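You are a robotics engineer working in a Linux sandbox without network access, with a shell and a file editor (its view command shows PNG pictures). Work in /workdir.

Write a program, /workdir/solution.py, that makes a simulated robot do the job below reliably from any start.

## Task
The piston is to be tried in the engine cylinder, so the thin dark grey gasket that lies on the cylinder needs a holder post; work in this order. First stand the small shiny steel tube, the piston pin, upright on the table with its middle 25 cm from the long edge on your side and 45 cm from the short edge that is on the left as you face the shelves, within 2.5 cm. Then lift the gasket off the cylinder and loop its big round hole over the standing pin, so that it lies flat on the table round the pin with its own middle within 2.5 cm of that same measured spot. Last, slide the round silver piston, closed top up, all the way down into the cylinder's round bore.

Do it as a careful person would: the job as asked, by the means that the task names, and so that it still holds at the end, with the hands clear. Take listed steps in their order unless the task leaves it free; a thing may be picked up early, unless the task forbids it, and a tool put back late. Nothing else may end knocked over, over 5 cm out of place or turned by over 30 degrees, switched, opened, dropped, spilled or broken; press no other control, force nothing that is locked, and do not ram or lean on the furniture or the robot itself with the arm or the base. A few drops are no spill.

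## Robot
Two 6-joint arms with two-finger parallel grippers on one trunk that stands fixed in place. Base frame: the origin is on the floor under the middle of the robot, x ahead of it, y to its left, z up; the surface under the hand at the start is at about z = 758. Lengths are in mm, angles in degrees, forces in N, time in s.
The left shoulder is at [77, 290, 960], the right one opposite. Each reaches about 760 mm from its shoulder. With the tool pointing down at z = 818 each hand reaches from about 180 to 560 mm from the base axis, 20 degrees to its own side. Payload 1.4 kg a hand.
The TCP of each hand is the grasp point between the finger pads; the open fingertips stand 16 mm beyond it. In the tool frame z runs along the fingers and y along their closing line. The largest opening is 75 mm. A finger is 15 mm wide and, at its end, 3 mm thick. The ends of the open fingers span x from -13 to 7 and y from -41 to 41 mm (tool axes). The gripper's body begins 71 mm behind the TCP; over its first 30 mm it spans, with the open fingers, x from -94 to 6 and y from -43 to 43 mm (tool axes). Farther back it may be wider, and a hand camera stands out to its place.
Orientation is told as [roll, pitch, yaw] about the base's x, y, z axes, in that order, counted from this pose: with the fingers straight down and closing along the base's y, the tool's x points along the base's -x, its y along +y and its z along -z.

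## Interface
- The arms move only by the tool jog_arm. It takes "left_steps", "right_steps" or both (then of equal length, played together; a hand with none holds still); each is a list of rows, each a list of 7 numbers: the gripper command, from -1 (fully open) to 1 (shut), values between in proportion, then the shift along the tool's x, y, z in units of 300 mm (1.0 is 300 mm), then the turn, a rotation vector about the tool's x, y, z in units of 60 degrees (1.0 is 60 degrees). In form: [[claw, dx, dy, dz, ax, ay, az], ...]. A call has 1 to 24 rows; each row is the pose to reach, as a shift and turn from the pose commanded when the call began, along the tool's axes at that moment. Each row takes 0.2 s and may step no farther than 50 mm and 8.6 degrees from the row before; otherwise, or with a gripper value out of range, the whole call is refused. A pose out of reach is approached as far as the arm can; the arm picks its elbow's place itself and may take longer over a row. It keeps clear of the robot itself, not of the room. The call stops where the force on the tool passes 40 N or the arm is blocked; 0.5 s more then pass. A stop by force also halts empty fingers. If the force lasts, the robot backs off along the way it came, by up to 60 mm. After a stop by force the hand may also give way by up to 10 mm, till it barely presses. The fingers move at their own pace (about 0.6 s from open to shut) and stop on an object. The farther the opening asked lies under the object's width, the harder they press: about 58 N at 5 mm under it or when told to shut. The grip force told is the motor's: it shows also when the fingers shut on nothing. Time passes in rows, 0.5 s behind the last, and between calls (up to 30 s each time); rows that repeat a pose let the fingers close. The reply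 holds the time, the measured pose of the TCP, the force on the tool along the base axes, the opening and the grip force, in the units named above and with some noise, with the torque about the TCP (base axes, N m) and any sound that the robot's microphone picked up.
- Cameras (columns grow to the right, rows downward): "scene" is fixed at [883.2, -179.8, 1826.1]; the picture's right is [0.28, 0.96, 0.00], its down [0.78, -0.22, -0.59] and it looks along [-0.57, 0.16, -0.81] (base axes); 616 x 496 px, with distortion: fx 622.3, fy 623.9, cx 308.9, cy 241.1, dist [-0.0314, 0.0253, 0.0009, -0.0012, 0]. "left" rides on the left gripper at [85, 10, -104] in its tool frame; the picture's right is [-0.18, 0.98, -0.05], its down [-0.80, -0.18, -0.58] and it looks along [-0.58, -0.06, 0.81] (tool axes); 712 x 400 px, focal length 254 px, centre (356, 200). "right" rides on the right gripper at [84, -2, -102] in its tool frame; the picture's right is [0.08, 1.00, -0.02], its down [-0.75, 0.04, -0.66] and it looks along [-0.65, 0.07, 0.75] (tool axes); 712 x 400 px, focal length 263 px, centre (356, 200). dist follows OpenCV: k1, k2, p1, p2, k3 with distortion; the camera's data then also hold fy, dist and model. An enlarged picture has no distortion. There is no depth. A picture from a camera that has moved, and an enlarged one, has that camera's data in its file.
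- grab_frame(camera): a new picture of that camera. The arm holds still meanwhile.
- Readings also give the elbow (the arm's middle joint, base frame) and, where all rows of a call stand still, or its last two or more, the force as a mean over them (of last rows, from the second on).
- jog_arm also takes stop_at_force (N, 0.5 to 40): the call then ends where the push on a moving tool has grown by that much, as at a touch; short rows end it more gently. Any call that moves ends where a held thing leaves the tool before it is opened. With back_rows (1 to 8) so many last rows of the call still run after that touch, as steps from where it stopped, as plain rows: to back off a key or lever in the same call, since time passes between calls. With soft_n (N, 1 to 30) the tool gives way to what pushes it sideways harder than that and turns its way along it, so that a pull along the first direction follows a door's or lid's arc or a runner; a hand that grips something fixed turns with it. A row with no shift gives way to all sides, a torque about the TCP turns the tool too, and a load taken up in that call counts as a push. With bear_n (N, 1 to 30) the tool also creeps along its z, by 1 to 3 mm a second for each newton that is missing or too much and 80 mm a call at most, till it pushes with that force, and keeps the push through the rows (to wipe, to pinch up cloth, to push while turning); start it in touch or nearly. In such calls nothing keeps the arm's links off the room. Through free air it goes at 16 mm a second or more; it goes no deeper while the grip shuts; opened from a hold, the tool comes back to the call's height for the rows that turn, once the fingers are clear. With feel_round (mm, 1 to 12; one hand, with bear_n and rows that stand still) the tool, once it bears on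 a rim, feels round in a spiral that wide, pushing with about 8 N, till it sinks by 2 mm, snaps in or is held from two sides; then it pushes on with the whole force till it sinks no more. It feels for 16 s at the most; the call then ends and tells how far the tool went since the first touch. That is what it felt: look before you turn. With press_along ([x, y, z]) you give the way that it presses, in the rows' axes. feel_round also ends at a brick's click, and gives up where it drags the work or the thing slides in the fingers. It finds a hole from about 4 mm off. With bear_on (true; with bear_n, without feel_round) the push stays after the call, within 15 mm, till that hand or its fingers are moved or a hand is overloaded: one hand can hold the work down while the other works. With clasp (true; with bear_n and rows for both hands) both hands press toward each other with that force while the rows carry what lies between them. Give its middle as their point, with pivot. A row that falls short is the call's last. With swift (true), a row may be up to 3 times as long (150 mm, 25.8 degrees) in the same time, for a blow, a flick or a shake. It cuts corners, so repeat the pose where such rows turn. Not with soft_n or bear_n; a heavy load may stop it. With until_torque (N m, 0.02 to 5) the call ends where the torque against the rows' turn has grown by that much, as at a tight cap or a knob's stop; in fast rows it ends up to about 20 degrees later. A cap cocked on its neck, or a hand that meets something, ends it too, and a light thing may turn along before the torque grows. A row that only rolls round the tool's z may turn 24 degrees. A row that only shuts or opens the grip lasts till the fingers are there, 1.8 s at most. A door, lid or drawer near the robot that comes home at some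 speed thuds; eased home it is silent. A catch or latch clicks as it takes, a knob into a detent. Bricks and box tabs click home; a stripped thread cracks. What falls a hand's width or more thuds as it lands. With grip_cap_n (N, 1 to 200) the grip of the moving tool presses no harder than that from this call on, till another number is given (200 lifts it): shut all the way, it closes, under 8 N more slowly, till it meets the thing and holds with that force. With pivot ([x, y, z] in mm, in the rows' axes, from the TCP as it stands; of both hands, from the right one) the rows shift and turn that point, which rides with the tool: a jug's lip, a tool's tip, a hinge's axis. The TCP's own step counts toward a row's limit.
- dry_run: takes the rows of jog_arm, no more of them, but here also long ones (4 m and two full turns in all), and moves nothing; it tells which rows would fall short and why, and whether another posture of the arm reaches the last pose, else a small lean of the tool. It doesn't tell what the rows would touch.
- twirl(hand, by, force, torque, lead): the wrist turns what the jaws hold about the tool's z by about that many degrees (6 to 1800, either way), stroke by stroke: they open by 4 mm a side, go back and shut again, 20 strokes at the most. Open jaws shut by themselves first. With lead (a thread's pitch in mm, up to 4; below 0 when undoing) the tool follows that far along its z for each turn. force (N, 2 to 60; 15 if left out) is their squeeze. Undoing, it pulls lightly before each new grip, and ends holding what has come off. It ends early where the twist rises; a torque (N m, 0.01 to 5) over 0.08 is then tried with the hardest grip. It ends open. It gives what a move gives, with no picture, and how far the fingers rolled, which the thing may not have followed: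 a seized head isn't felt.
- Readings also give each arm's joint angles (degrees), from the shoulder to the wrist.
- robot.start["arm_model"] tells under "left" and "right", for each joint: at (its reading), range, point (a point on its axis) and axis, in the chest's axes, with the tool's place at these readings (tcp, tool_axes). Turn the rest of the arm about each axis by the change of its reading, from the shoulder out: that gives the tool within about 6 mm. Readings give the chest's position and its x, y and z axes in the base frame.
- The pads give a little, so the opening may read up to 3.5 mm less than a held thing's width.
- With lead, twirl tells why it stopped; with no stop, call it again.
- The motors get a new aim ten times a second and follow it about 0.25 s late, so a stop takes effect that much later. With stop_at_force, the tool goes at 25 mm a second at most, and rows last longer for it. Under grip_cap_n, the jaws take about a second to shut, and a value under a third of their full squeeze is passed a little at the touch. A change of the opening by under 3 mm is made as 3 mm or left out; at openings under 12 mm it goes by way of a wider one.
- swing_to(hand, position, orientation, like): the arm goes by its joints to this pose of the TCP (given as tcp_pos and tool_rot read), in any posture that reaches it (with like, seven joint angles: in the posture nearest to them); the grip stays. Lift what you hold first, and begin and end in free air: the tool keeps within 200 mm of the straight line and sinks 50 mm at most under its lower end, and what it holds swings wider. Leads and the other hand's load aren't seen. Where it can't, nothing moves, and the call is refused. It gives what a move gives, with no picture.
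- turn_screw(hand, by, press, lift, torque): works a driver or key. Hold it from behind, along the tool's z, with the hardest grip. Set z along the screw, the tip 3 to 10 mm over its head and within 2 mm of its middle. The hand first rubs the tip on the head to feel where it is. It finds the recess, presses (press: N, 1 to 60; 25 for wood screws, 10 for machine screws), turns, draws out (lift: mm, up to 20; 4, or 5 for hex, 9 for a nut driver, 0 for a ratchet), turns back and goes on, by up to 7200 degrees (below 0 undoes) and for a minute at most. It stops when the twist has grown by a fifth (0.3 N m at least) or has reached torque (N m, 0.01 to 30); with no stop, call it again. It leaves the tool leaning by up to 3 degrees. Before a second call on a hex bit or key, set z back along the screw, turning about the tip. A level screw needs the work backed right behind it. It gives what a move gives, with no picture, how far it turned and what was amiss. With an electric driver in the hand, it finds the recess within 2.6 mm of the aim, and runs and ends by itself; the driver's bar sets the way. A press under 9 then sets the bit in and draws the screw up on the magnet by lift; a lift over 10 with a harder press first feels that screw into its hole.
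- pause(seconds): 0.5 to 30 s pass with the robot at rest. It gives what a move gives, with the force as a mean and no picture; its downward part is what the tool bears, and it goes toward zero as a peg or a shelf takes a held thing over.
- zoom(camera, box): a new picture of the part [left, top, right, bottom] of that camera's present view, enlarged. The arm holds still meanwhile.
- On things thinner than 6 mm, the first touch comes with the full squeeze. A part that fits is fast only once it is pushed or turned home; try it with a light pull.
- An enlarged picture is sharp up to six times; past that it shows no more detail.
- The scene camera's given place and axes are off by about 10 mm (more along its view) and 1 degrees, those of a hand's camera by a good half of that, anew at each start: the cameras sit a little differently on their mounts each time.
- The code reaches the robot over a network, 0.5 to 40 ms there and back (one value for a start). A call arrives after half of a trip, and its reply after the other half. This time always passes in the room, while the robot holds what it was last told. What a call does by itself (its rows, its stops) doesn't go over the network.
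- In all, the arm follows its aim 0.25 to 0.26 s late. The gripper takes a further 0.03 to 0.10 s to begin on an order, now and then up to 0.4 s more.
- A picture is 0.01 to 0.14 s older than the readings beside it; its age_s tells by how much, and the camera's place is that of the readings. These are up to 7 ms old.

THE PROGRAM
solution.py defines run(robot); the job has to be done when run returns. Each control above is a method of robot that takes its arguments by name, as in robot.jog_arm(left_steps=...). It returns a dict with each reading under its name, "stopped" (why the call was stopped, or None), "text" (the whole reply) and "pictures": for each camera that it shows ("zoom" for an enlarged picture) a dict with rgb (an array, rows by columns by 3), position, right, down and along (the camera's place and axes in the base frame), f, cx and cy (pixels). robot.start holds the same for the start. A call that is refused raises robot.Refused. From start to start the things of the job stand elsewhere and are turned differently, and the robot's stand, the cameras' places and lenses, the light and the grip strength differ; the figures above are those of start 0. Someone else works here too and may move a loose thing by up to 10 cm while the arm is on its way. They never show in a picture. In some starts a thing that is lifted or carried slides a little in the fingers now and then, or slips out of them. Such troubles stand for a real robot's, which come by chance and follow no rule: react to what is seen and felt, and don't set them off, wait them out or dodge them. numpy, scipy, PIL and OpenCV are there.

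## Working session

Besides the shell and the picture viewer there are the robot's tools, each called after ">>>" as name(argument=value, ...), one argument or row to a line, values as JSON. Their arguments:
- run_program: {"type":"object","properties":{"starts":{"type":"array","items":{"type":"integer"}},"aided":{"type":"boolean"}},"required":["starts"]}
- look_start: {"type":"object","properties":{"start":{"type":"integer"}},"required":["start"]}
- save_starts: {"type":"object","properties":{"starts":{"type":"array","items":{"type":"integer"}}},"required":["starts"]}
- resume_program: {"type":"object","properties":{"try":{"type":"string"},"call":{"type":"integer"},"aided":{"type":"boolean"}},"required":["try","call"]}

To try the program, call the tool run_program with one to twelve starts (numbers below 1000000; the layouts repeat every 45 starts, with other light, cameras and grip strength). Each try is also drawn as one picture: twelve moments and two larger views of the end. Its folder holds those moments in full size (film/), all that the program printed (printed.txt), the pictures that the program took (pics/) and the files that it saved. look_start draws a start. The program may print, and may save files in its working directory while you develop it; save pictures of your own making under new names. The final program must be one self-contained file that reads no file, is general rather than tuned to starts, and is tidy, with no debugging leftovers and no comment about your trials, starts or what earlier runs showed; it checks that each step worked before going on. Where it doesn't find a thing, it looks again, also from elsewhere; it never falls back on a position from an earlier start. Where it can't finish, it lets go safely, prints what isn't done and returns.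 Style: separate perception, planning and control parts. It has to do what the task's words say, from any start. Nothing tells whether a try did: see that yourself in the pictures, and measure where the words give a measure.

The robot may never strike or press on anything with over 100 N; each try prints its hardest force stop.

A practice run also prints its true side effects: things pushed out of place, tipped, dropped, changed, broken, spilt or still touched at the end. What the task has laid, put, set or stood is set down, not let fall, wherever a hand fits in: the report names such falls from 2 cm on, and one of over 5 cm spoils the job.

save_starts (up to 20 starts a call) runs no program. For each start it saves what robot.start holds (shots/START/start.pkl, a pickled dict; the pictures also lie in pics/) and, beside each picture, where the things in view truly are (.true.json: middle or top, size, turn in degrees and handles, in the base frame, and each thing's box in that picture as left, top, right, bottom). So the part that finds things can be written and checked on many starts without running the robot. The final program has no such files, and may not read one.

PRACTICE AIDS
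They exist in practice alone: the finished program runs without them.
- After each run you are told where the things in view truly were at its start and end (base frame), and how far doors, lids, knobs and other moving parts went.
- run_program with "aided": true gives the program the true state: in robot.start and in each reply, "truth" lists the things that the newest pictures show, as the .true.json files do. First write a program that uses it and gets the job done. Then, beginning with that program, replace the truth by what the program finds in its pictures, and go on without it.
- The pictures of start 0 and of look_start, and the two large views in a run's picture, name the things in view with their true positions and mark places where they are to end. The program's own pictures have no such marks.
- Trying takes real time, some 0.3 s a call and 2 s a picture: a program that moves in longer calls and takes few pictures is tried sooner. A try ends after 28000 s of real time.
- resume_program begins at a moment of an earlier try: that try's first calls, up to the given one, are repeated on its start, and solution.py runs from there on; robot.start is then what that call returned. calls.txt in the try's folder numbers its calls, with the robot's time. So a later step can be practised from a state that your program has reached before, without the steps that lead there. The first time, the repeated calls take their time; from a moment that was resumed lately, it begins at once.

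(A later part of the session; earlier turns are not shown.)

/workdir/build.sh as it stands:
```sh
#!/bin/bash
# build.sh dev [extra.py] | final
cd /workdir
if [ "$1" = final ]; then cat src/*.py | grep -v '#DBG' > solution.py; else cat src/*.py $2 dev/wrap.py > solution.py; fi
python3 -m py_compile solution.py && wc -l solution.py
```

>>> run_program(
  starts=[35,80,125,46,91,60,105,73,49,53,74,38],
  aided=true,
)

```text
start 35: the program ran to its end; ended at 423 s after 196 calls; force stops 0; side effects: none; picture: runs/066_start35/film.png
truly, at the start (base frame, mm): wrist pin middle [478.0, 117.0, 778.0], turned 85.0 degrees; folding table top top [582.0, -355.0, 754.0], turned -95.0 degrees; steel head gasket middle [352.0, -163.0, 829.0], turned -95.0 degrees; piston middle [205.0, -111.0, 775.0], turned 25.0 degrees; engine cylinder middle [353.0, -152.0, 791.0], turned -95.0 degrees; cylinder stud middle [595.0, 440.0, 758.0], turned -92.0 degrees; cylinder stud middle [598.0, 478.0, 758.0], turned -96.0 degrees; cylinder stud middle [602.0, 457.0, 758.0], turned -94.0 degrees; cylinder stud middle [606.0, 496.0, 758.0], turned -98.0 degrees; short socket middle [505.0, -512.0, 768.0], turned -54.0 degrees; head nut middle [600.0, -70.0, 758.0], turned -126.0 degrees; parts cleaner can middle [611.0, -482.0, 844.0], turned -20.0 degrees; head nut middle [575.0, -24.0, 758.0], turned -55.0 degrees; steel rule middle [513.0, -532.0, 755.0], turned 177.0 degrees; spark plug middle [661.0, 263.0, 837.0], turned -7.0 degrees; head nut middle [625.0, -28.0, 758.0], turned -13.0 degrees
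truly, at the end (base frame, mm): wrist pin middle [415.0, 118.0, 778.0], turned 80.0 degrees; folding table top top [582.0, -355.0, 754.0], turned -95.0 degrees; steel head gasket middle [412.0, 114.0, 754.0], turned -118.0 degrees; piston middle [352.0, -149.0, 775.0], turned 39.0 degrees; cylinder bore top [352.0, -149.0, 754.0], turned -105.0 degrees; short socket middle [505.0, -512.0, 768.0], turned -54.0 degrees; can lid middle [611.0, -482.0, 936.0], turned -20.0 degrees; steel rule middle [513.0, -532.0, 755.0], turned 177.0 degrees; engine cylinder middle [352.0, -152.0, 791.0], turned -93.0 degrees; small torque wrench setting grip middle [440.0, -730.0, 770.0], turned to 0.0 degrees (shut 0.0, open 270.0); small ratchet middle [552.0, -577.0, 763.0], turned -166.0 degrees; parts cleaner can middle [611.0, -482.0, 844.0], turned -20.0 degrees; taper punch middle [546.0, -657.0, 761.0], turned 111.0 degrees; cylinder stud middle [595.0, 440.0, 758.0], turned -92.0 degrees
truly, parts that move: small torque wrench setting grip turns from 0 (shut) to 270 (open) degrees: 0 at the start, 0 to 0 on the way, 0 at the end
The job is done.

start 80: the program ran to its end; ended at 421 s after 198 calls; force stops 0; side effects: none; picture: runs/066_start80/film.png
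truly, at the start (base frame, mm): wrist pin middle [478.0, 117.0, 778.0], turned 85.0 degrees; folding table top top [582.0, -355.0, 754.0], turned -95.0 degrees; steel head gasket middle [352.0, -163.0, 829.0], turned -95.0 degrees; piston middle [205.0, -111.0, 775.0], turned 25.0 degrees; engine cylinder middle [353.0, -152.0, 791.0], turned -95.0 degrees; cylinder stud middle [595.0, 440.0, 758.0], turned -92.0 degrees; cylinder stud middle [598.0, 478.0, 758.0], turned -96.0 degrees; cylinder stud middle [602.0, 457.0, 758.0], turned -94.0 degrees; cylinder stud middle [606.0, 496.0, 758.0], turned -98.0 degrees; spark plug middle [661.0, 263.0, 837.0], turned -7.0 degrees; short socket middle [505.0, -512.0, 768.0], turned -54.0 degrees; parts cleaner can middle [611.0, -482.0, 844.0], turned -20.0 degrees; steel rule middle [513.0, -532.0, 755.0], turned 177.0 degrees; cylinder head middle [678.0, 260.0, 791.0], turned -7.0 degrees
truly, at the end (base frame, mm): wrist pin middle [416.0, 118.0, 778.0], turned 81.0 degrees; folding table top top [582.0, -355.0, 754.0], turned -95.0 degrees; steel head gasket middle [415.0, 115.0, 754.0], turned -117.0 degrees; piston middle [352.0, -149.0, 775.0], turned 39.0 degrees; cylinder bore top [352.0, -149.0, 754.0], turned -105.0 degrees; short socket middle [505.0, -512.0, 768.0], turned -54.0 degrees; steel rule middle [513.0, -532.0, 755.0], turned 177.0 degrees; can lid middle [611.0, -482.0, 936.0], turned -20.0 degrees; engine cylinder middle [352.0, -153.0, 791.0], turned -93.0 degrees; small torque wrench setting grip middle [440.0, -730.0, 770.0], turned to 0.0 degrees (shut 0.0, open 270.0); small ratchet middle [552.0, -577.0, 763.0], turned -166.0 degrees; parts cleaner can middle [611.0, -482.0, 844.0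], turned -20.0 degrees; taper punch middle [546.0, -657.0, 761.0], turned 111.0 degrees
truly, parts that move: small torque wrench setting grip turns from 0 (shut) to 270 (open) degrees: 0 at the start, 0 to 0 on the way, 0 at the end
The job is done.

start 125: the program ran to its end; ended at 416 s after 192 calls; force stops 0; side effects: none; picture: runs/066_start125/film.png
truly, at the start (base frame, mm): wrist pin middle [478.0, 117.0, 778.0], turned 85.0 degrees; steel head gasket middle [352.0, -163.0, 829.0], turned -95.0 degrees; piston middle [205.0, -111.0, 775.0], turned 25.0 degrees; cylinder bore top [354.0, -148.0, 754.0], turned -107.0 degrees; engine cylinder middle [353.0, -152.0, 791.0], turned -95.0 degrees; head nut middle [600.0, -70.0, 758.0], turned -126.0 degrees; head nut middle [575.0, -24.0, 758.0], turned -55.0 degrees; can lid middle [611.0, -482.0, 936.0], turned -20.0 degrees; cylinder stud middle [595.0, 440.0, 758.0], turned -92.0 degrees; cylinder stud middle [598.0, 478.0, 758.0], turned -96.0 degrees; cylinder stud middle [602.0, 457.0, 758.0], turned -94.0 degrees; short socket middle [505.0, -512.0, 768.0], turned -54.0 degrees; parts cleaner can middle [611.0, -482.0, 844.0], turned -20.0 degrees; cylinder stud middle [606.0, 496.0, 758.0], turned -98.0 degrees; head nut middle [625.0, -28.0, 758.0], turned -13.0 degrees; steel rule middle [513.0, -532.0, 755.0], turned 177.0 degrees
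truly, at the end (base frame, mm): wrist pin middle [415.0, 120.0, 778.0], turned 81.0 degrees; folding table top top [582.0, -355.0, 754.0], turned -95.0 degrees; steel head gasket middle [413.0, 114.0, 754.0], turned -117.0 degrees; piston middle [354.0, -148.0, 775.0], turned 39.0 degrees; cylinder bore top [354.0, -148.0, 754.0], turned -107.0 degrees; short socket middle [505.0, -512.0, 768.0], turned -54.0 degrees; steel rule middle [513.0, -532.0, 755.0], turned 177.0 degrees; engine cylinder middle [354.0, -152.0, 791.0], turned -95.0 degrees; small torque wrench setting grip middle [440.0, -730.0, 770.0], turned to 0.0 degrees (shut 0.0, open 270.0); small ratchet middle [552.0, -577.0, 763.0], turned -166.0 degrees; parts cleaner can middle [611.0, -482.0, 844.0], turned -20.0 degrees; taper punch middle [546.0, -657.0, 761.0], turned 111.0 degrees
truly, parts that move: small torque wrench setting grip turns from 0 (shut) to 270 (open) degrees: 0 at the start, 0 to 0 on the way, 0 at the end
The job is done.

start 46: the program ran to its end; ended at 422 s after 193 calls; force stops 0; side effects: none; picture: runs/066_start46/film.png
truly, at the start (base frame, mm): wrist pin middle [534.0, 172.0, 790.0], turned 7.0 degrees; folding table top top [652.0, -284.0, 767.0], turned -89.0 degrees; steel head gasket middle [414.0, -117.0, 839.0], turned -89.0 degrees; piston middle [221.0, -44.0, 787.0], turned 81.0 degrees; cylinder bore top [414.0, -101.0, 767.0], turned -101.0 degrees; engine cylinder middle [414.0, -105.0, 802.0], turned -89.0 degrees; cylinder stud middle [587.0, 508.0, 771.0], turned -86.0 degrees; cylinder stud middle [587.0, 546.0, 771.0], turned -90.0 degrees; cylinder stud middle [593.0, 526.0, 771.0], turned -88.0 degrees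; cylinder stud middle [593.0, 565.0, 771.0], turned -92.0 degrees; head nut middle [683.0, -40.0, 771.0], turned -57.0 degrees; head nut middle [654.0, 87.0, 771.0], turned 27.0 degrees
truly, at the end (base frame, mm): wrist pin middle [437.0, 172.0, 790.0], turned 4.0 degrees; folding table top top [652.0, -284.0, 767.0], turned -89.0 degrees; steel head gasket middle [434.0, 176.0, 767.0], turned 111.0 degrees; piston middle [415.0, -100.0, 787.0], turned 73.0 degrees; cylinder bore top [415.0, -100.0, 767.0], turned -107.0 degrees; steel rule middle [584.0, -488.0, 768.0], turned -163.0 degrees; small torque wrench setting grip middle [548.0, -672.0, 783.0], turned to 0.0 degrees (shut 0.0, open 270.0); cylinder stud middle [587.0, 508.0, 771.0], turned -86.0 degrees; short socket middle [598.0, -431.0, 781.0], turned -135.0 degrees; cylinder stud middle [587.0, 546.0, 771.0], turned -90.0 degrees; cylinder stud middle [593.0, 526.0, 771.0], turned -88.0 degrees
truly, parts that move: small torque wrench setting grip turns from 0 (shut) to 270 (open) degrees: 0 at the start, 0 to 0 on the way, 0 at the end
The job is done.

start 91: the program ran to its end; ended at 919 s after 424 calls; force stops 0; side effects: none; picture: runs/066_start91/film.png
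truly, at the start (base frame, mm): wrist pin middle [534.0, 172.0, 790.0], turned 7.0 degrees; folding table top top [652.0, -284.0, 767.0], turned -89.0 degrees; steel head gasket middle [414.0, -117.0, 839.0], turned -89.0 degrees; piston middle [221.0, -44.0, 787.0], turned 81.0 degrees; cylinder bore top [414.0, -102.0, 767.0], turned -101.0 degrees; engine cylinder middle [414.0, -105.0, 802.0], turned -89.0 degrees; cylinder stud middle [587.0, 508.0, 771.0], turned -86.0 degrees; cylinder stud middle [587.0, 546.0, 771.0], turned -90.0 degrees; cylinder stud middle [593.0, 526.0, 771.0], turned -88.0 degrees; cylinder stud middle [593.0, 565.0, 771.0], turned -92.0 degrees; head nut middle [683.0, -40.0, 771.0], turned -57.0 degrees
truly, at the end (base frame, mm): wrist pin middle [439.0, 173.0, 790.0], turned 13.0 degrees; folding table top top [652.0, -284.0, 767.0], turned -89.0 degrees; steel head gasket middle [437.0, 178.0, 767.0], turned 111.0 degrees; piston middle [415.0, -103.0, 787.0], turned -180.0 degrees; cylinder bore top [415.0, -103.0, 767.0], turned -101.0 degrees; steel rule middle [584.0, -489.0, 768.0], turned -163.0 degrees; small torque wrench setting grip middle [548.0, -672.0, 783.0], turned to 0.0 degrees (shut 0.0, open 270.0); short socket middle [598.0, -431.0, 781.0], turned -135.0 degrees
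truly, parts that move: small torque wrench setting grip turns from 0 (shut) to 270 (open) degrees: 0 at the start, 0 to 0 on the way, 0 at the end
Setback: the right arm stopped (stopped in row 6 (right hand): the held thing left the tool; the commanded pose is now the measured one).
Setback: the right arm stopped (stopped in row 6 (right hand): the held thing left the tool; the commanded pose is now the measured one).
Setback: the piston has slid in the fingers.
The job is done.

start 60: the program ran to its end; ended at 418 s after 195 calls; force stops 0; side effects: none; picture: runs/066_start60/film.png
truly, at the start (base frame, mm): wrist pin middle [466.0, -24.0, 784.0], turned -144.0 degrees; folding table top top [603.0, -370.0, 759.0], turned -95.0 degrees; steel head gasket middle [429.0, -184.0, 830.0], turned -95.0 degrees; piston middle [226.0, -102.0, 779.0], turned 104.0 degrees; engine cylinder middle [430.0, -173.0, 794.0], turned -95.0 degrees
truly, at the end (base frame, mm): wrist pin middle [434.0, 105.0, 784.0], turned -134.0 degrees; folding table top top [603.0, -370.0, 759.0], turned -95.0 degrees; steel head gasket middle [438.0, 104.0, 760.0], turned -3.0 degrees; piston middle [430.0, -169.0, 779.0], turned 93.0 degrees; cylinder bore top [430.0, -169.0, 760.0], turned -106.0 degrees; short socket middle [511.0, -484.0, 773.0], turned -133.0 degrees; steel rule middle [512.0, -559.0, 760.0], turned -162.0 degrees; engine cylinder middle [429.0, -173.0, 794.0], turned -94.0 degrees; small torque wrench setting grip middle [462.0, -746.0, 776.0], turned to 0.0 degrees (shut 0.0, open 270.0); small ratchet middle [574.0, -592.0, 769.0], turned -166.0 degrees; parts cleaner can middle [632.0, -497.0, 849.0], turned -20.0 degrees
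truly, parts that move: small torque wrench setting grip turns from 0 (shut) to 270 (open) degrees: 0 at the start, 0 to 0 on the way, 0 at the end
The job is done.

start 105: the program ran to its end; ended at 422 s after 197 calls; force stops 0; side effects: none; picture: runs/066_start105/film.png
truly, at the start (base frame, mm): wrist pin middle [466.0, -24.0, 784.0], turned -144.0 degrees; folding table top top [603.0, -370.0, 759.0], turned -95.0 degrees; steel head gasket middle [429.0, -184.0, 830.0], turned -95.0 degrees; piston middle [226.0, -102.0, 779.0], turned 104.0 degrees; engine cylinder middle [430.0, -173.0, 794.0], turned -95.0 degrees; short socket middle [511.0, -484.0, 773.0], turned -133.0 degrees; can lid middle [632.0, -497.0, 942.0], turned -20.0 degrees; parts cleaner can middle [632.0, -497.0, 849.0], turned -20.0 degrees; steel rule middle [512.0, -559.0, 760.0], turned -162.0 degrees; small ratchet middle [574.0, -592.0, 769.0], turned -166.0 degrees
truly, at the end (base frame, mm): wrist pin middle [433.0, 105.0, 784.0], turned -135.0 degrees; folding table top top [603.0, -370.0, 759.0], turned -95.0 degrees; steel head gasket middle [437.0, 104.0, 760.0], turned -3.0 degrees; piston middle [431.0, -168.0, 779.0], turned 92.0 degrees; cylinder bore top [431.0, -168.0, 760.0], turned -112.0 degrees; short socket middle [511.0, -484.0, 773.0], turned -133.0 degrees; steel rule middle [512.0, -559.0, 760.0], turned -162.0 degrees; engine cylinder middle [431.0, -171.0, 794.0], turned -100.0 degrees; small torque wrench setting grip middle [462.0, -746.0, 776.0], turned to 0.0 degrees (shut 0.0, open 270.0); small ratchet middle [574.0, -592.0, 769.0], turned -166.0 degrees; parts cleaner can middle [632.0, -497.0, 849.0], turned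 -20.0 degrees
truly, parts that move: small torque wrench setting grip turns from 0 (shut) to 270 (open) degrees: 0 at the start, 0 to 0 on the way, 0 at the end
The job is done.

start 73: the program ran to its end; ended at 434 s after 198 calls; force stops 0; side effects: none; picture: runs/066_start73/film.png
truly, at the start (base frame, mm): wrist pin middle [488.0, 178.0, 778.0], turned 137.0 degrees; folding table top top [624.0, -207.0, 755.0], turned -85.0 degrees; steel head gasket middle [357.0, -60.0, 823.0], turned -85.0 degrees; piston middle [240.0, -85.0, 774.0], turned -178.0 degrees; engine cylinder middle [356.0, -48.0, 789.0], turned -85.0 degrees; cylinder stud middle [499.0, 577.0, 759.0], turned -82.0 degrees; cylinder stud middle [503.0, 597.0, 759.0], turned -84.0 degrees; cylinder stud middle [500.0, 635.0, 759.0], turned -88.0 degrees; spark plug middle [592.0, 424.0, 835.0], turned -13.0 degrees; cylinder head middle [608.0, 419.0, 791.0], turned -13.0 degrees
truly, at the end (base frame, mm): wrist pin middle [377.0, 232.0, 778.0], turned 140.0 degrees; folding table top top [624.0, -207.0, 755.0], turned -85.0 degrees; steel head gasket middle [373.0, 225.0, 756.0], turned -102.0 degrees; piston middle [355.0, -40.0, 774.0], turned -166.0 degrees; cylinder bore top [355.0, -40.0, 755.0], turned -99.0 degrees; cylinder stud middle [499.0, 577.0, 759.0], turned -82.0 degrees; spark plug middle [592.0, 424.0, 835.0], turned -13.0 degrees; small torque wrench setting grip middle [549.0, -602.0, 772.0], turned to 0.0 degrees (shut 0.0, open 270.0); cylinder head middle [608.0, 419.0, 791.0], turned -13.0 degrees; steel rule middle [587.0, -394.0, 756.0], turned -173.0 degrees
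truly, parts that move: small torque wrench setting grip turns from 0 (shut) to 270 (open) degrees: 0 at the start, 0 to 0 on the way, 0 at the end
The job is done.

start 49: the program ran to its end; ended at 604 s after 267 calls; force stops 0; side effects: none; picture: runs/066_start49/film.png
truly, at the start (base frame, mm): wrist pin middle [728.0, 71.0, 777.0], turned 168.0 degrees; folding table top top [610.0, -339.0, 754.0], turned -96.0 degrees; steel head gasket middle [570.0, -163.0, 828.0], turned -96.0 degrees; piston middle [408.0, -41.0, 775.0], turned 124.0 degrees; cylinder bore top [572.0, -148.0, 754.0], turned -108.0 degrees; engine cylinder middle [572.0, -152.0, 790.0], turned -96.0 degrees; short socket middle [564.0, -416.0, 768.0], turned -86.0 degrees; cylinder stud middle [641.0, 454.0, 758.0], turned -93.0 degrees; cylinder stud middle [645.0, 494.0, 758.0], turned -97.0 degrees; cylinder stud middle [649.0, 474.0, 758.0], turned -95.0 degrees
truly, at the end (base frame, mm): wrist pin middle [454.0, 140.0, 777.0], turned 159.0 degrees; folding table top top [610.0, -339.0, 754.0], turned -96.0 degrees; steel head gasket middle [457.0, 137.0, 755.0], turned -66.0 degrees; piston middle [568.0, -144.0, 775.0], turned 116.0 degrees; cylinder bore top [568.0, -144.0, 754.0], turned -104.0 degrees; steel rule middle [536.0, -515.0, 755.0], turned 176.0 degrees; small torque wrench setting grip middle [459.0, -711.0, 771.0], turned to 0.0 degrees (shut 0.0, open 270.0); can lid middle [636.0, -467.0, 936.0], turned -21.0 degrees; short socket middle [564.0, -416.0, 768.0], turned -86.0 degrees; small ratchet middle [575.0, -560.0, 764.0], turned -167.0 degrees; parts cleaner can middle [636.0, -467.0, 844.0], turned -21.0 degrees
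truly, parts that move: small torque wrench setting grip turns from 0 (shut) to 270 (open) degrees: 0 at the start, 0 to 0 on the way, 0 at the end
The job is done.

start 53: the program ran to its end; ended at 450 s after 209 calls; force stops 0; side effects: none; picture: runs/066_start53/film.png
truly, at the start (base frame, mm): wrist pin middle [670.0, 195.0, 785.0], turned 144.0 degrees; folding table top top [676.0, -278.0, 763.0], turned -90.0 degrees; steel head gasket middle [639.0, -108.0, 832.0], turned -90.0 degrees; piston middle [435.0, -16.0, 782.0], turned 121.0 degrees; engine cylinder middle [639.0, -96.0, 797.0], turned -90.0 degrees
truly, at the end (base frame, mm): wrist pin middle [475.0, 180.0, 785.0], turned 137.0 degrees; folding table top top [676.0, -278.0, 763.0], turned -90.0 degrees; steel head gasket middle [475.0, 178.0, 764.0], turned -85.0 degrees; piston middle [636.0, -98.0, 782.0], turned 100.0 degrees
truly, parts that move: small torque wrench setting grip turns from 0 (shut) to 270 (open) degrees: 0 at the start, 0 to 0 on the way, 0 at the end
The job is done.

start 74: the program ran to its end; ended at 599 s after 273 calls; force stops 0; side effects: none; picture: runs/066_start74/film.png
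truly, at the start (base frame, mm): wrist pin middle [736.0, 45.0, 774.0], turned -173.0 degrees; folding table top top [646.0, -376.0, 752.0], turned -95.0 degrees; steel head gasket middle [602.0, -201.0, 820.0], turned -95.0 degrees; piston middle [429.0, -69.0, 771.0], turned -116.0 degrees; engine cylinder middle [603.0, -190.0, 786.0], turned -95.0 degrees; short socket middle [589.0, -479.0, 766.0], turned -71.0 degrees
truly, at the end (base frame, mm): wrist pin middle [477.0, 98.0, 774.0], turned -177.0 degrees; folding table top top [646.0, -376.0, 752.0], turned -95.0 degrees; steel head gasket middle [478.0, 94.0, 753.0], turned -51.0 degrees; piston middle [600.0, -183.0, 771.0], turned -150.0 degrees; cylinder bore top [600.0, -183.0, 753.0], turned -105.0 degrees; short socket middle [589.0, -479.0, 766.0], turned -71.0 degrees; steel rule middle [569.0, -576.0, 753.0], turned -162.0 degrees
truly, parts that move: small torque wrench setting grip turns from 0 (shut) to 270 (open) degrees: 0 at the start, 0 to 0 on the way, 0 at the end
The job is done.

start 38: the program ran to its end; ended at 520 s after 238 calls; force stops 0; side effects: none; picture: runs/066_start38/film.png
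truly, at the start (base frame, mm): wrist pin middle [710.0, -106.0, 789.0], turned -143.0 degrees; folding table top top [588.0, -345.0, 765.0], turned -96.0 degrees; steel head gasket middle [521.0, -168.0, 834.0], turned -96.0 degrees; piston middle [403.0, -116.0, 784.0], turned -178.0 degrees; engine cylinder middle [522.0, -156.0, 799.0], turned -96.0 degrees; short socket middle [519.0, -434.0, 779.0], turned -64.0 degrees; can lid middle [615.0, -473.0, 947.0], turned -21.0 degrees; parts cleaner can middle [615.0, -473.0, 855.0], turned -21.0 degrees; steel rule middle [463.0, -557.0, 766.0], turned -165.0 degrees
truly, at the end (base frame, mm): wrist pin middle [427.0, 134.0, 789.0], turned -132.0 degrees; folding table top top [588.0, -345.0, 765.0], turned -96.0 degrees; steel head gasket middle [432.0, 135.0, 765.0], turned -20.0 degrees; piston middle [521.0, -155.0, 784.0], turned 172.0 degrees; cylinder bore top [521.0, -155.0, 765.0], turned -106.0 degrees; steel rule middle [463.0, -557.0, 766.0], turned -165.0 degrees; short socket middle [519.0, -434.0, 779.0], turned -64.0 degrees; can lid middle [615.0, -473.0, 947.0], turned -21.0 degrees; small torque wrench setting grip middle [442.0, -719.0, 782.0], turned to 0.0 degrees (shut 0.0, open 270.0); small ratchet middle [556.0, -567.0, 775.0], turned -167.0 degrees; parts cleaner can middle [615.0, -473.0, 855.0], turned -21.0 degrees; taper punch middle [549.0, -647.0, 772.0], turned 111.0 degrees
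truly, parts that move: small torque wrench setting grip turns from 0 (shut) to 270 (open) degrees: 0 at the start, 0 to 0 on the way, 0 at the end
Setback: the piston is not where it was.
The job is done.
```

```bash
cd /workdir && python3 dev/res.py 66; for s in 91 49 74 38; do echo == $s; grep -E "PLAN|SETBACK|HOLD|GLANCE|ENTRY|UNDONE|REGRIP" runs/066_start$s/dbg.txt | sed -E 's/ +/ /g' | cut -c1-170 | awk '$1>50'; done
```

```text
066_start35 196 pin [-2. -3.] 0 gasket [ 3. -5.] 0 piston [  0.   3. -16.] cyl [-1.  0.] 2.0 dips 1 plans nggs setb 0
066_start38 238 pin [-5. -5.] 0 gasket [-6. -0.] 0 piston [  0.   4. -15.] cyl [-1. -3.] 2.0 dips 1 plans nggss setb 1
066_start46 193 pin [-5. -2.] 0 gasket [-9. -5.] 0 piston [  0.   3. -15.] cyl [1. 2.] -6.0 dips 1 plans nggs setb 0
066_start49 267 pin [-5. -0.] 0 gasket [-2.  3.] 0 piston [  0.   4. -15.] cyl [-4.  4.] 4.0 dips 2 plans nggss setb 0
066_start53 209 pin [-3.  4.] 0 gasket [-1.  4.] 0 piston [  0.   4. -15.] cyl [-3. -6.] -2.0 dips 1 plans nggs setb 0
066_start60 195 pin [-3. -5.] 0 gasket [-3. -1.] 0 piston [  1.   4. -15.] cyl [-1.  0.] 1.0 dips 1 plans nggs setb 0
066_start73 198 pin [-4. -3.] 0 gasket [ 3. -7.] 0 piston [ -1.   3. -15.] cyl [0. 5.] -2.0 dips 1 plans nggs setb 0
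066_start74 273 pin [-2. -5.] 0 gasket [ 1. -3.] 0 piston [  0.   3. -15.] cyl [-3.  4.] 2.0 dips 2 plans nggss setb 0
066_start80 198 pin [-2. -2.] 0 gasket [ 1. -2.] 0 piston [  0.   4. -16.] cyl [-1. -1.] 2.0 dips 1 plans nggs setb 0
066_start91 424 pin [-6.  0.] 0 gasket [-11.  -2.] 0 piston [  0.   3. -15.] cyl [ 1. -1.] 0.0 dips 1 plans nggssssss setb 3
066_start105 197 pin [-3. -6.] 0 gasket [-3. -2.] 0 piston [  0.   3. -15.] cyl [1. 2.] -5.0 dips 1 plans nggs setb 0
066_start125 192 pin [-4. -3.] 0 gasket [ 3. -4.] 0 piston [  0.   4. -16.] cyl [1. 0.] 0.0 dips 1 plans nggs setb 0
== 91
52 UNDONE ['stand the pin on the spot']
52 PLAN pin left room 1.0 lean 10.0 swing 0.0 0.0 firm 2.5
55 GLANCE pin [536.01 170.51 806.5 ] [ 1.92 0.2 -0.74] 0.07 1.0
86 UNDONE ['loop the gasket over the pin']
86 PLAN gasket right room 1.0 lean 10.0 swing 0.0 -6.4 firm 1.0
89 GLANCE gasket [ 413.64 -103.62 833.35] [ 1.19 -0.22 0.63] -89.9 0.93
98 PLAN gasket left room 1.0 lean -0.0 swing -90.51 86.19 firm 1.0
103 GLANCE gasket [382.76 -71.32 832.98] [-1.34 -1.5 -0.71] -94.68 0.97
111 HOLD gasket [-1.38 0.52 0.86] -1.08 0.96 tilted [-1.44 0.55 0.71] [-0.55 0.16] 0.97
115 HOLD gasket [-0.71 2.31 -5.96] -0.52 0.57 tilted [ 0.1 0.19 -2.25] [-3.34 0.88] 0.92
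144 UNDONE ['slide the piston into the bore']
150 PLAN piston right room 1.0 lean -0.0 swing -40.0 -0.0 firm 1.0
153 GLANCE piston [221.35 -41.88 798.36] [ 0.84 0.91 -0.36] 170.51 0.97
159 HOLD piston [0.43 0.02 0.08] 0.02 0.8 tilted [ 0.37 -0.07 0.23] [ 0.25 -0.08] 0.83
161 SETBACK the right arm stopped (stopped in row 6 (right hand): the held thing left the tool; the commanded pose is now the measured one)
191 UNDONE ['slide the piston into the bore']
191 PLAN piston right room 1.0 lean -129.78 swing 0.01 -89.27 firm 1.0
194 GLANCE piston [325.42 -73.51 758.01] [-1.38 -1.98 -1.79] -33.54 0.83
206 HOLD piston [-0.54 -0.5 0.36] -3.4 0.88 tilted [-0.62 -0.47 0.31] [-0.15 -0.03] 0.88
208 SETBACK the right arm stopped (stopped in row 6 (right hand): the held thing left the tool; the commanded pose is now the measured one)
239 UNDONE ['slide the piston into the bore']
239 PLAN piston right room 1.0 lean -30.0 swing 5.97 -105.0 firm 1.0
242 GLANCE piston [302.98 -17.24 790.04] [-1.03 -3.66 -2.47] -35.59 0.95
249 HOLD piston [ 3.31 -5.07 6.98] 2.53 0.34 tilted [ -2.22 -2.63 -20.56] [-2.42 1.59] 0.95
249 SETBACK the piston has slid in the fingers
251 HOLD piston [ 0.34 0.51 -0.11] 0.18 0.94 tilted [ 0.29 0.44 -0.17] [0. 0.01] 0.96
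285 UNDONE ['slide the piston into the bore']
285 PLAN piston right room 1.0 lean -30.0 swing 6.93 -105.0 firm 1.0
288 GLANCE piston [304.59 -15.93 790.52] [-2.28 -2.52 -1.81] -34.64 0.94
295 HOLD piston [-0.38 -0.11 0.38] -0.34 0.99 tilted [-0.41 -0.19 0.48] [-0.1 0.06] 0.99
298 HOLD piston [-0.39 0.33 -2.44] 3.06 0.99 tilted [-0.35 0.26 -2.38] [ 0.5 -0.71] 0.99
329 UNDONE ['slide the piston into the bore']
337 PLAN piston right room 1.0 lean 10.0 swing 0.0 0.0 firm 1.0
340 GLANCE piston [267.61 103.41 797.77] [-2.09 0.32 -0.97] -54.07 0.93
347 HOLD piston [-0.12 0.05 0.62] -0.16 0.89 tilted [-0.09 0.11 0.55] [ 0.13 -0.12] 0.87
350 HOLD piston [-0.39 -0.61 0.11] 0.06 0.82 tilted [-0.42 -0.63 0.14] [0.04 0.02] 0.82
351 GLANCE cylinder [414.48 -99.6 829.41] [ 0.84 -0.39 0.04] -90.81 0.92
353 ENTRY dip [-4.12 -1.11 -2.98] 7.05 -87.66
354 ENTRY lean [ 3.64 -0.39 -2.8 ] 4.99 -87.66
356 HOLD piston [-0.26 0.32 0.23] -0.09 0.87 tilted [-0.12 0.41 0.07] [-0.21 -0.03] 0.86
356 ENTRY roll [ 3.19 -1.18 -3.89] -1.35 -87.66
357 ENTRY wobble [ 1.59 -1.88 -5.57] -0.18 -87.66
358 ENTRY wobble [ 2.76 -1.92 -14.51] -0.33 -87.66
360 HOLD piston [ 0.53 0.1 -0.33] -0.25 0.87 tilted [ 0.48 0.07 -0.28] [0.08 0.03] 0.86
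360 ENTRY wobble [ 2.35 -1.3 -15.62] -0.23 -87.66
384 UNDONE ['slide the piston into the bore']
384 PLAN piston right room 1.0 lean 10.0 swing 0.0 0.0 firm 1.0
423 UNDONE []
== 49
52 UNDONE ['stand the pin on the spot']
52 PLAN pin left room 0.95 lean 63.0 swing 0.0 -0.0 firm 2.5
55 GLANCE pin [728.54 68.9 807.09] [-1.66 -0.13 0.57] 0.03 0.94
86 UNDONE ['loop the gasket over the pin']
86 PLAN gasket right room 1.0 lean 25.0 swing 0.0 -4.87 firm 1.0
89 GLANCE gasket [ 573.86 -149.93 834.9 ] [ 0.86 -1.35 1.26] -97.15 0.89
99 PLAN gasket right room 1.0 lean 30.0 swing 15.85 19.04 firm 1.0
102 GLANCE gasket [ 544.53 -112.22 835.17] [ 0.51 0.29 -0.56] -97.64 0.86
109 HOLD gasket [-1.93 -0.1 -0.75] -1.51 0.86 tilted [-1.06 0.2 -1.25] [-0.61 0.17] 0.86
111 HOLD gasket [-3.31 -0.61 -0.22] -3.39 0.48 tilted [ 1.17 0.6 -1.95] [-0.65 -3.71] 0.81
141 UNDONE ['slide the piston into the bore']
147 PLAN piston left room 1.0 lean 56.0 swing 0.0 0.0 firm 1.0
153 GLANCE piston [409.52 -41.78 800.41] [ 1.21 -0.47 -0.07] 40.43 0.8
160 HOLD piston [ 0.79 -1.16 0.11] 2.53 0.91 tilted [ 0.77 -1.23 0.12] [-0.05 -0.04] 0.92
165 HOLD piston [-0.65 0.71 -0.14] 0.85 0.92 tilted [-0.68 0.69 -0.17] [ 0.01 -0.05] 0.91
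166 GLANCE cylinder [ 574.97 -148.52 833.79] [ 0.99 -0.17 1.34] -96.53 0.96
169 ENTRY dip [-2.57 1.06 -2.62] 6.56 128.09
170 ENTRY lean [ 1.88 -0.57 -3.39] 4.94 128.09
172 HOLD piston [ 0.19 -0.57 -0.3 ] 1.32 0.86 tilted [ 0.06 -0.51 -0.15] [-0.25 0.2 ] 0.87
172 ENTRY roll [ 3.64 3.27 -7.92] -1.87 128.09
173 ENTRY wobble [ 3.6 2.67 -9.77] -0.85 128.09
175 HOLD piston [-0.04 -0.2 1.67] -5.63 0.85 tilted [0.23 0.12 0.86] [ 1.13 -0.89] 0.84
175 ENTRY wobble [ 4.46 2.57 -9.18] -2.02 128.09
177 HOLD piston [-0.01 -0.67 0.66] -8.11 0.87 tilted [-0.16 0.11 -0.14] [ 0.86 -0.81] 0.87
177 ENTRY wobble [ 4.46 3.55 -9.5 ] -2.07 128.09
179 HOLD piston [ 0.25 -1.21 1.15] -11.82 0.87 tilted [ 0.28 -0.31 0.2 ] [ 1.04 -0.93] 0.89
179 ENTRY wobble [ 4.04 4.12 -9.3 ] -1.69 128.09
187 HOLD piston [-0. 0.47 -0.43] 5.74 0.89 tilted [-0.19 0.34 -0.36] [-0.3 -0.04] 0.9
188 GLANCE cylinder [ 570.84 -148.63 835.19] [-4.13 -0.11 1.41] -91.93 0.86
191 ENTRY dip [-4.14 0.51 -1.79] 7.12 104.83
192 ENTRY lean [ 2.95 -0.78 -6.01] 4.62 104.83
194 HOLD piston [-0.24 -0. 0.56] -1.6 0.89 tilted [-0.14 0.15 0.41] [ 0.29 -0.1 ] 0.91
194 ENTRY roll [ 5.12 0.02 -9.07] -1.89 104.83
195 ENTRY wobble [ 4.81 1.49 -18.59] -1.22 104.83
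220 UNDONE ['slide the piston into the bore']
220 PLAN piston right room 1.0 lean 25.0 swing 0.0 0.0 firm 1.0
265 UNDONE []
== 74
52 UNDONE ['stand the pin on the spot']
52 PLAN pin left room 0.7 lean 63.0 swing 0.0 0.0 firm 2.5
55 GLANCE pin [736.76 40.39 803.99] [-0.66 -0.49 0.76] 0.87 0.96
85 UNDONE ['loop the gasket over the pin']
85 PLAN gasket right room 1.0 lean 30.0 swing 0.0 -4.03 firm 1.0
88 GLANCE gasket [ 604.58 -188.87 828.22] [ 0.87 -0.08 -0.09] -94.79 0.88
101 PLAN gasket right room 1.0 lean 25.0 swing 18.5 38.91 firm 1.0
104 GLANCE gasket [ 579.25 -157.49 827.92] [-0.96 0.8 -1.98] -100.74 0.85
115 HOLD gasket [-0.96 0.64 0.65] -0.1 0.77 tilted [-0.76 0.8 0.41] [-0.31 0.42] 0.78
117 HOLD gasket [ 0.11 0.67 -0.28] -0.49 0.77 tilted [-0.03 0.62 -0.41] [-0.45 -0.46] 0.84
151 UNDONE ['slide the piston into the bore']
157 PLAN piston right room 1.0 lean 25.0 swing 20.0 0.0 firm 1.0
160 GLANCE piston [430.8 -66.9 796.46] [ 1.59 3.98 -0.59] 153.74 0.86
169 HOLD piston [-0.25 -0.32 -0.35] 0.01 0.82 tilted [-0.21 -0.23 -0.37] [ 0.01 -0.16] 0.83
172 HOLD piston [-0.12 -0.02 -0.28] 0.08 0.79 tilted [-0.32 -0.11 -0.2 ] [0.12 0.16] 0.78
173 GLANCE cylinder [ 606.9 -189.93 826.31] [ 2.29 -1.92 -0.06] -95.01 0.92
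176 ENTRY dip [-4.07 0.19 -2.63] 6.86 113.63
177 ENTRY lean [ 7.26 -0.55 -3.31] 4.42 113.63
179 HOLD piston [-0.32 0.2 0.18] 5.24 0.79 tilted [-0.06 0.27 0.14] [-0.3 -0.23] 0.78
179 ENTRY roll [ 5.91 2.63 -4.58] -1.31 113.63
180 ENTRY wobble [ 3.43 3.2 -5.59] -0.37 113.63
182 HOLD piston [-0.74 -0.38 0.36] 6.06 0.79 tilted [-0.02 -0.22 0.04] [-0.51 -0.07] 0.79
182 ENTRY wobble [ 5.22 2.46 -5.38] -0.13 113.63
184 HOLD piston [-1.07 -0.5 0.35] -0.21 0.81 tilted [-0.44 -0.31 0.04] [-0.44 -0.09] 0.81
184 ENTRY wobble [ 3.79 3.3 -5.6 ] -0.33 113.63
186 HOLD piston [ 1.08 0.65 -1.36] -3.06 0.7 tilted [0.06 0.22 0. ] [-1.31 -0.14] 0.81
186 ENTRY wobble [ 4.54 2.62 -5.28] 0.03 113.63
192 HOLD piston [0.04 0.08 0.14] 5.6 0.8 tilted [0.04 0.06 0.18] [-0.07 -0.06] 0.78
193 GLANCE cylinder [ 603.3 -185.34 827.64] [-3.6 4.59 1.32] -93.53 0.9
196 ENTRY dip [-4.92 -0.6 -3.06] 7.05 116.57
197 ENTRY lean [ 3.49 -0.16 -2.84] 4.74 116.57
199 HOLD piston [ 0.17 0.09 -0.32] 0.21 0.81 tilted [ 0.12 0.06 -0.28] [0.04 0.03] 0.81
199 ENTRY roll [ 3.93 0.5 -5.19] -1.57 116.57
200 ENTRY wobble [ 0.92 1.24 -6.55] 0.32 116.57
201 ENTRY wobble [ 2.17 1.4 -15.35] -0.03 116.57
229 UNDONE ['slide the piston into the bore']
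229 PLAN piston right room 1.0 lean 30.0 swing 0.0 0.0 firm 1.0
271 UNDONE []
== 38
52 GLANCE pin [ 710.69 -108.61 808.86] [ 0.3 -1.29 0.58] 0.85 0.97
84 UNDONE ['loop the gasket over the pin']
84 PLAN gasket right room 1.0 lean 10.0 swing 0.0 -4.1 firm 1.0
87 GLANCE gasket [ 522.32 -153.54 831.85] [0.48 0.15 1.14] -95.84 0.89
102 PLAN gasket right room 1.0 lean 25.0 swing -27.5 18.95 firm 1.0
105 GLANCE gasket [ 526.82 -112.24 831.72] [ 1.13 -1.65 0.48] -95.57 0.93
111 HOLD gasket [-0.57 -0.43 -1.11] -0.66 0.9 tilted [-0.48 -0.47 -1.11] [-0.17 -0.09] 0.9
113 HOLD gasket [ 0.53 -0.42 -0.1 ] 0.15 0.92 tilted [ 0.74 -0.18 -0.23] [-0.05 -0.21] 0.91
144 UNDONE ['slide the piston into the bore']
150 PLAN piston right room 1.0 lean 10.0 swing 0.0 0.0 firm 1.0
153 GLANCE piston [ 406.33 -122.02 797.79] [ 4.08 -4.86 -0.98] 88.7 0.13
153 SETBACK the piston is not where it was
183 UNDONE ['slide the piston into the bore']
189 PLAN piston right room 1.0 lean 10.0 swing 0.0 0.0 firm 1.0
192 GLANCE piston [ 386.35 -166.69 799.19] [0.4 0.69 0.38] 91.25 0.94
198 HOLD piston [-0.32 -0.26 -0.64] -0.23 0.92 tilted [-0.32 -0.27 -0.63] [ 0.02 -0.02] 0.92
203 HOLD piston [0.28 0.13 0.15] -0.03 0.88 tilted [0.24 0.1 0.2 ] [0.08 0.03] 0.88
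204 GLANCE cylinder [ 522.96 -155.56 828.8 ] [ 0.58 -1.09 0.14] -95.88 0.96
206 ENTRY dip [-5.44 -2.33 -2.76] 7.13 -93.35
207 ENTRY lean [ 4.1 -0.67 -3.18] 4.92 -93.35
209 HOLD piston [-0.34 0.01 0.21] -0.06 0.89 tilted [-0.2 0.07 0.06] [-0.2 -0.09] 0.89
209 ENTRY roll [ 3.76 -1.49 -4.6 ] -1.17 -93.35
210 ENTRY wobble [ 2.59 -1.35 -7.64] -0.11 -93.35
211 ENTRY wobble [ 3.04 -1.54 -12.98] -0.44 -93.35
237 UNDONE []
```

```bash
cd /workdir && ./build.sh final && awk 'length>100' solution.py | head; grep -n "dbg\|DBG\|truth\|open(\|pickle\|imwrite\|start[0-9]" solution.py; python3 -m pyflakes solution.py 2>&1 | head; python3 - <<'E'
import ast,re,collections
s=open('/workdir/solution.py').read(); t=ast.parse(s)
words=collections.Counter(re.findall(r'[A-Za-z_]\w*',s))
for n in ast.walk(t):
    if isinstance(n,(ast.FunctionDef,ast.ClassDef)) and words[n.name]<2 and not n.name.startswith('__'): print('unused',n.name)
    if isinstance(n,ast.FunctionDef):
        src=ast.get_source_segment(s,n); w=collections.Counter(re.findall(r'[A-Za-z_]\w*',src))
        for a in n.args.args:
            if w[a.arg]<2 and a.arg!='self': print('unused arg',n.name,a.arg)
        for m in ast.walk(n):
            if isinstance(m,ast.Name) and isinstance(m.ctx,ast.Store) and w[m.id]<2 and m.id!='_': print('unused var',n.name,m.id)
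for n in t.body:
    if isinstance(n,ast.Assign):
        for m in ast.walk(n):
            if isinstance(m,ast.Name) and isinstance(m.ctx,ast.Store) and words[m.id]<2: print('unused const',m.id)
E
sed -n 1,45p solution.py; grep -n "^\s*#" solution.py | grep -v "====" 
```

```text
2573 solution.py
python3.13: No module named pyflakes
unused arg outline _
"""Stand the piston pin on a measured spot, loop the gasket over it, put the piston in the bore.

The parts of this file are geometry, perception, planning and control; the bench, which keeps
track of what is where; and the job itself.
Lengths are in mm and angles in degrees; poses are 4 x 4 matrices. The world frame is the
robot's base frame as the cameras find it, with the table's top level at z = TABLE_Z.
"""
import contextlib
import copy
import functools
import itertools
from dataclasses import dataclass, replace

import cv2
import numpy as np
from scipy.spatial.transform import Rotation

TABLE_Z = 760.0
SPOT_FROM_LONG_EDGE = 250.0
SPOT_FROM_SHORT_EDGE = 450.0
SPOT_TOLERANCE = 25.0

PLATFORM = np.array([(-150, -440, 0), (162, 440, 860)])
HANDS = ("left", "right")
MAX_OPENING = 75.0
EX, EY, EZ = np.eye(3)
TOOL_DOWN = np.diag([-1.0, 1.0, -1.0])
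PAD_END = np.array([1.0, 0.0, 15.0])
FINGERTIP = np.array([5.0, 0.0, 16.0])


class Setback(Exception):
    """A step did not go as planned; the job looks afresh and decides what to do next."""


# ======================================================================================
# Geometry
# ======================================================================================

def turn(vector):
    """Rotation matrix of a rotation vector."""
    return cv2.Rodrigues(np.radians(np.asarray(vector, float)))[0]


def turn_vector(rotation):
37:# Geometry
182:# Perception: pictures and edges
463:# Perception: where the hands and cameras truly are
740:# Perception: the table's edges
792:# Perception: the things
1333:# Planning
1348:# Rows of x, y, z, yaw, lean and side for the tool, and then of joint angles.
1754:# Control
1997:# The bench: what is where
2203:# The job
```

```bash
cd /workdir && cp solution.py final_v2.py
```

```text
(no output)
```

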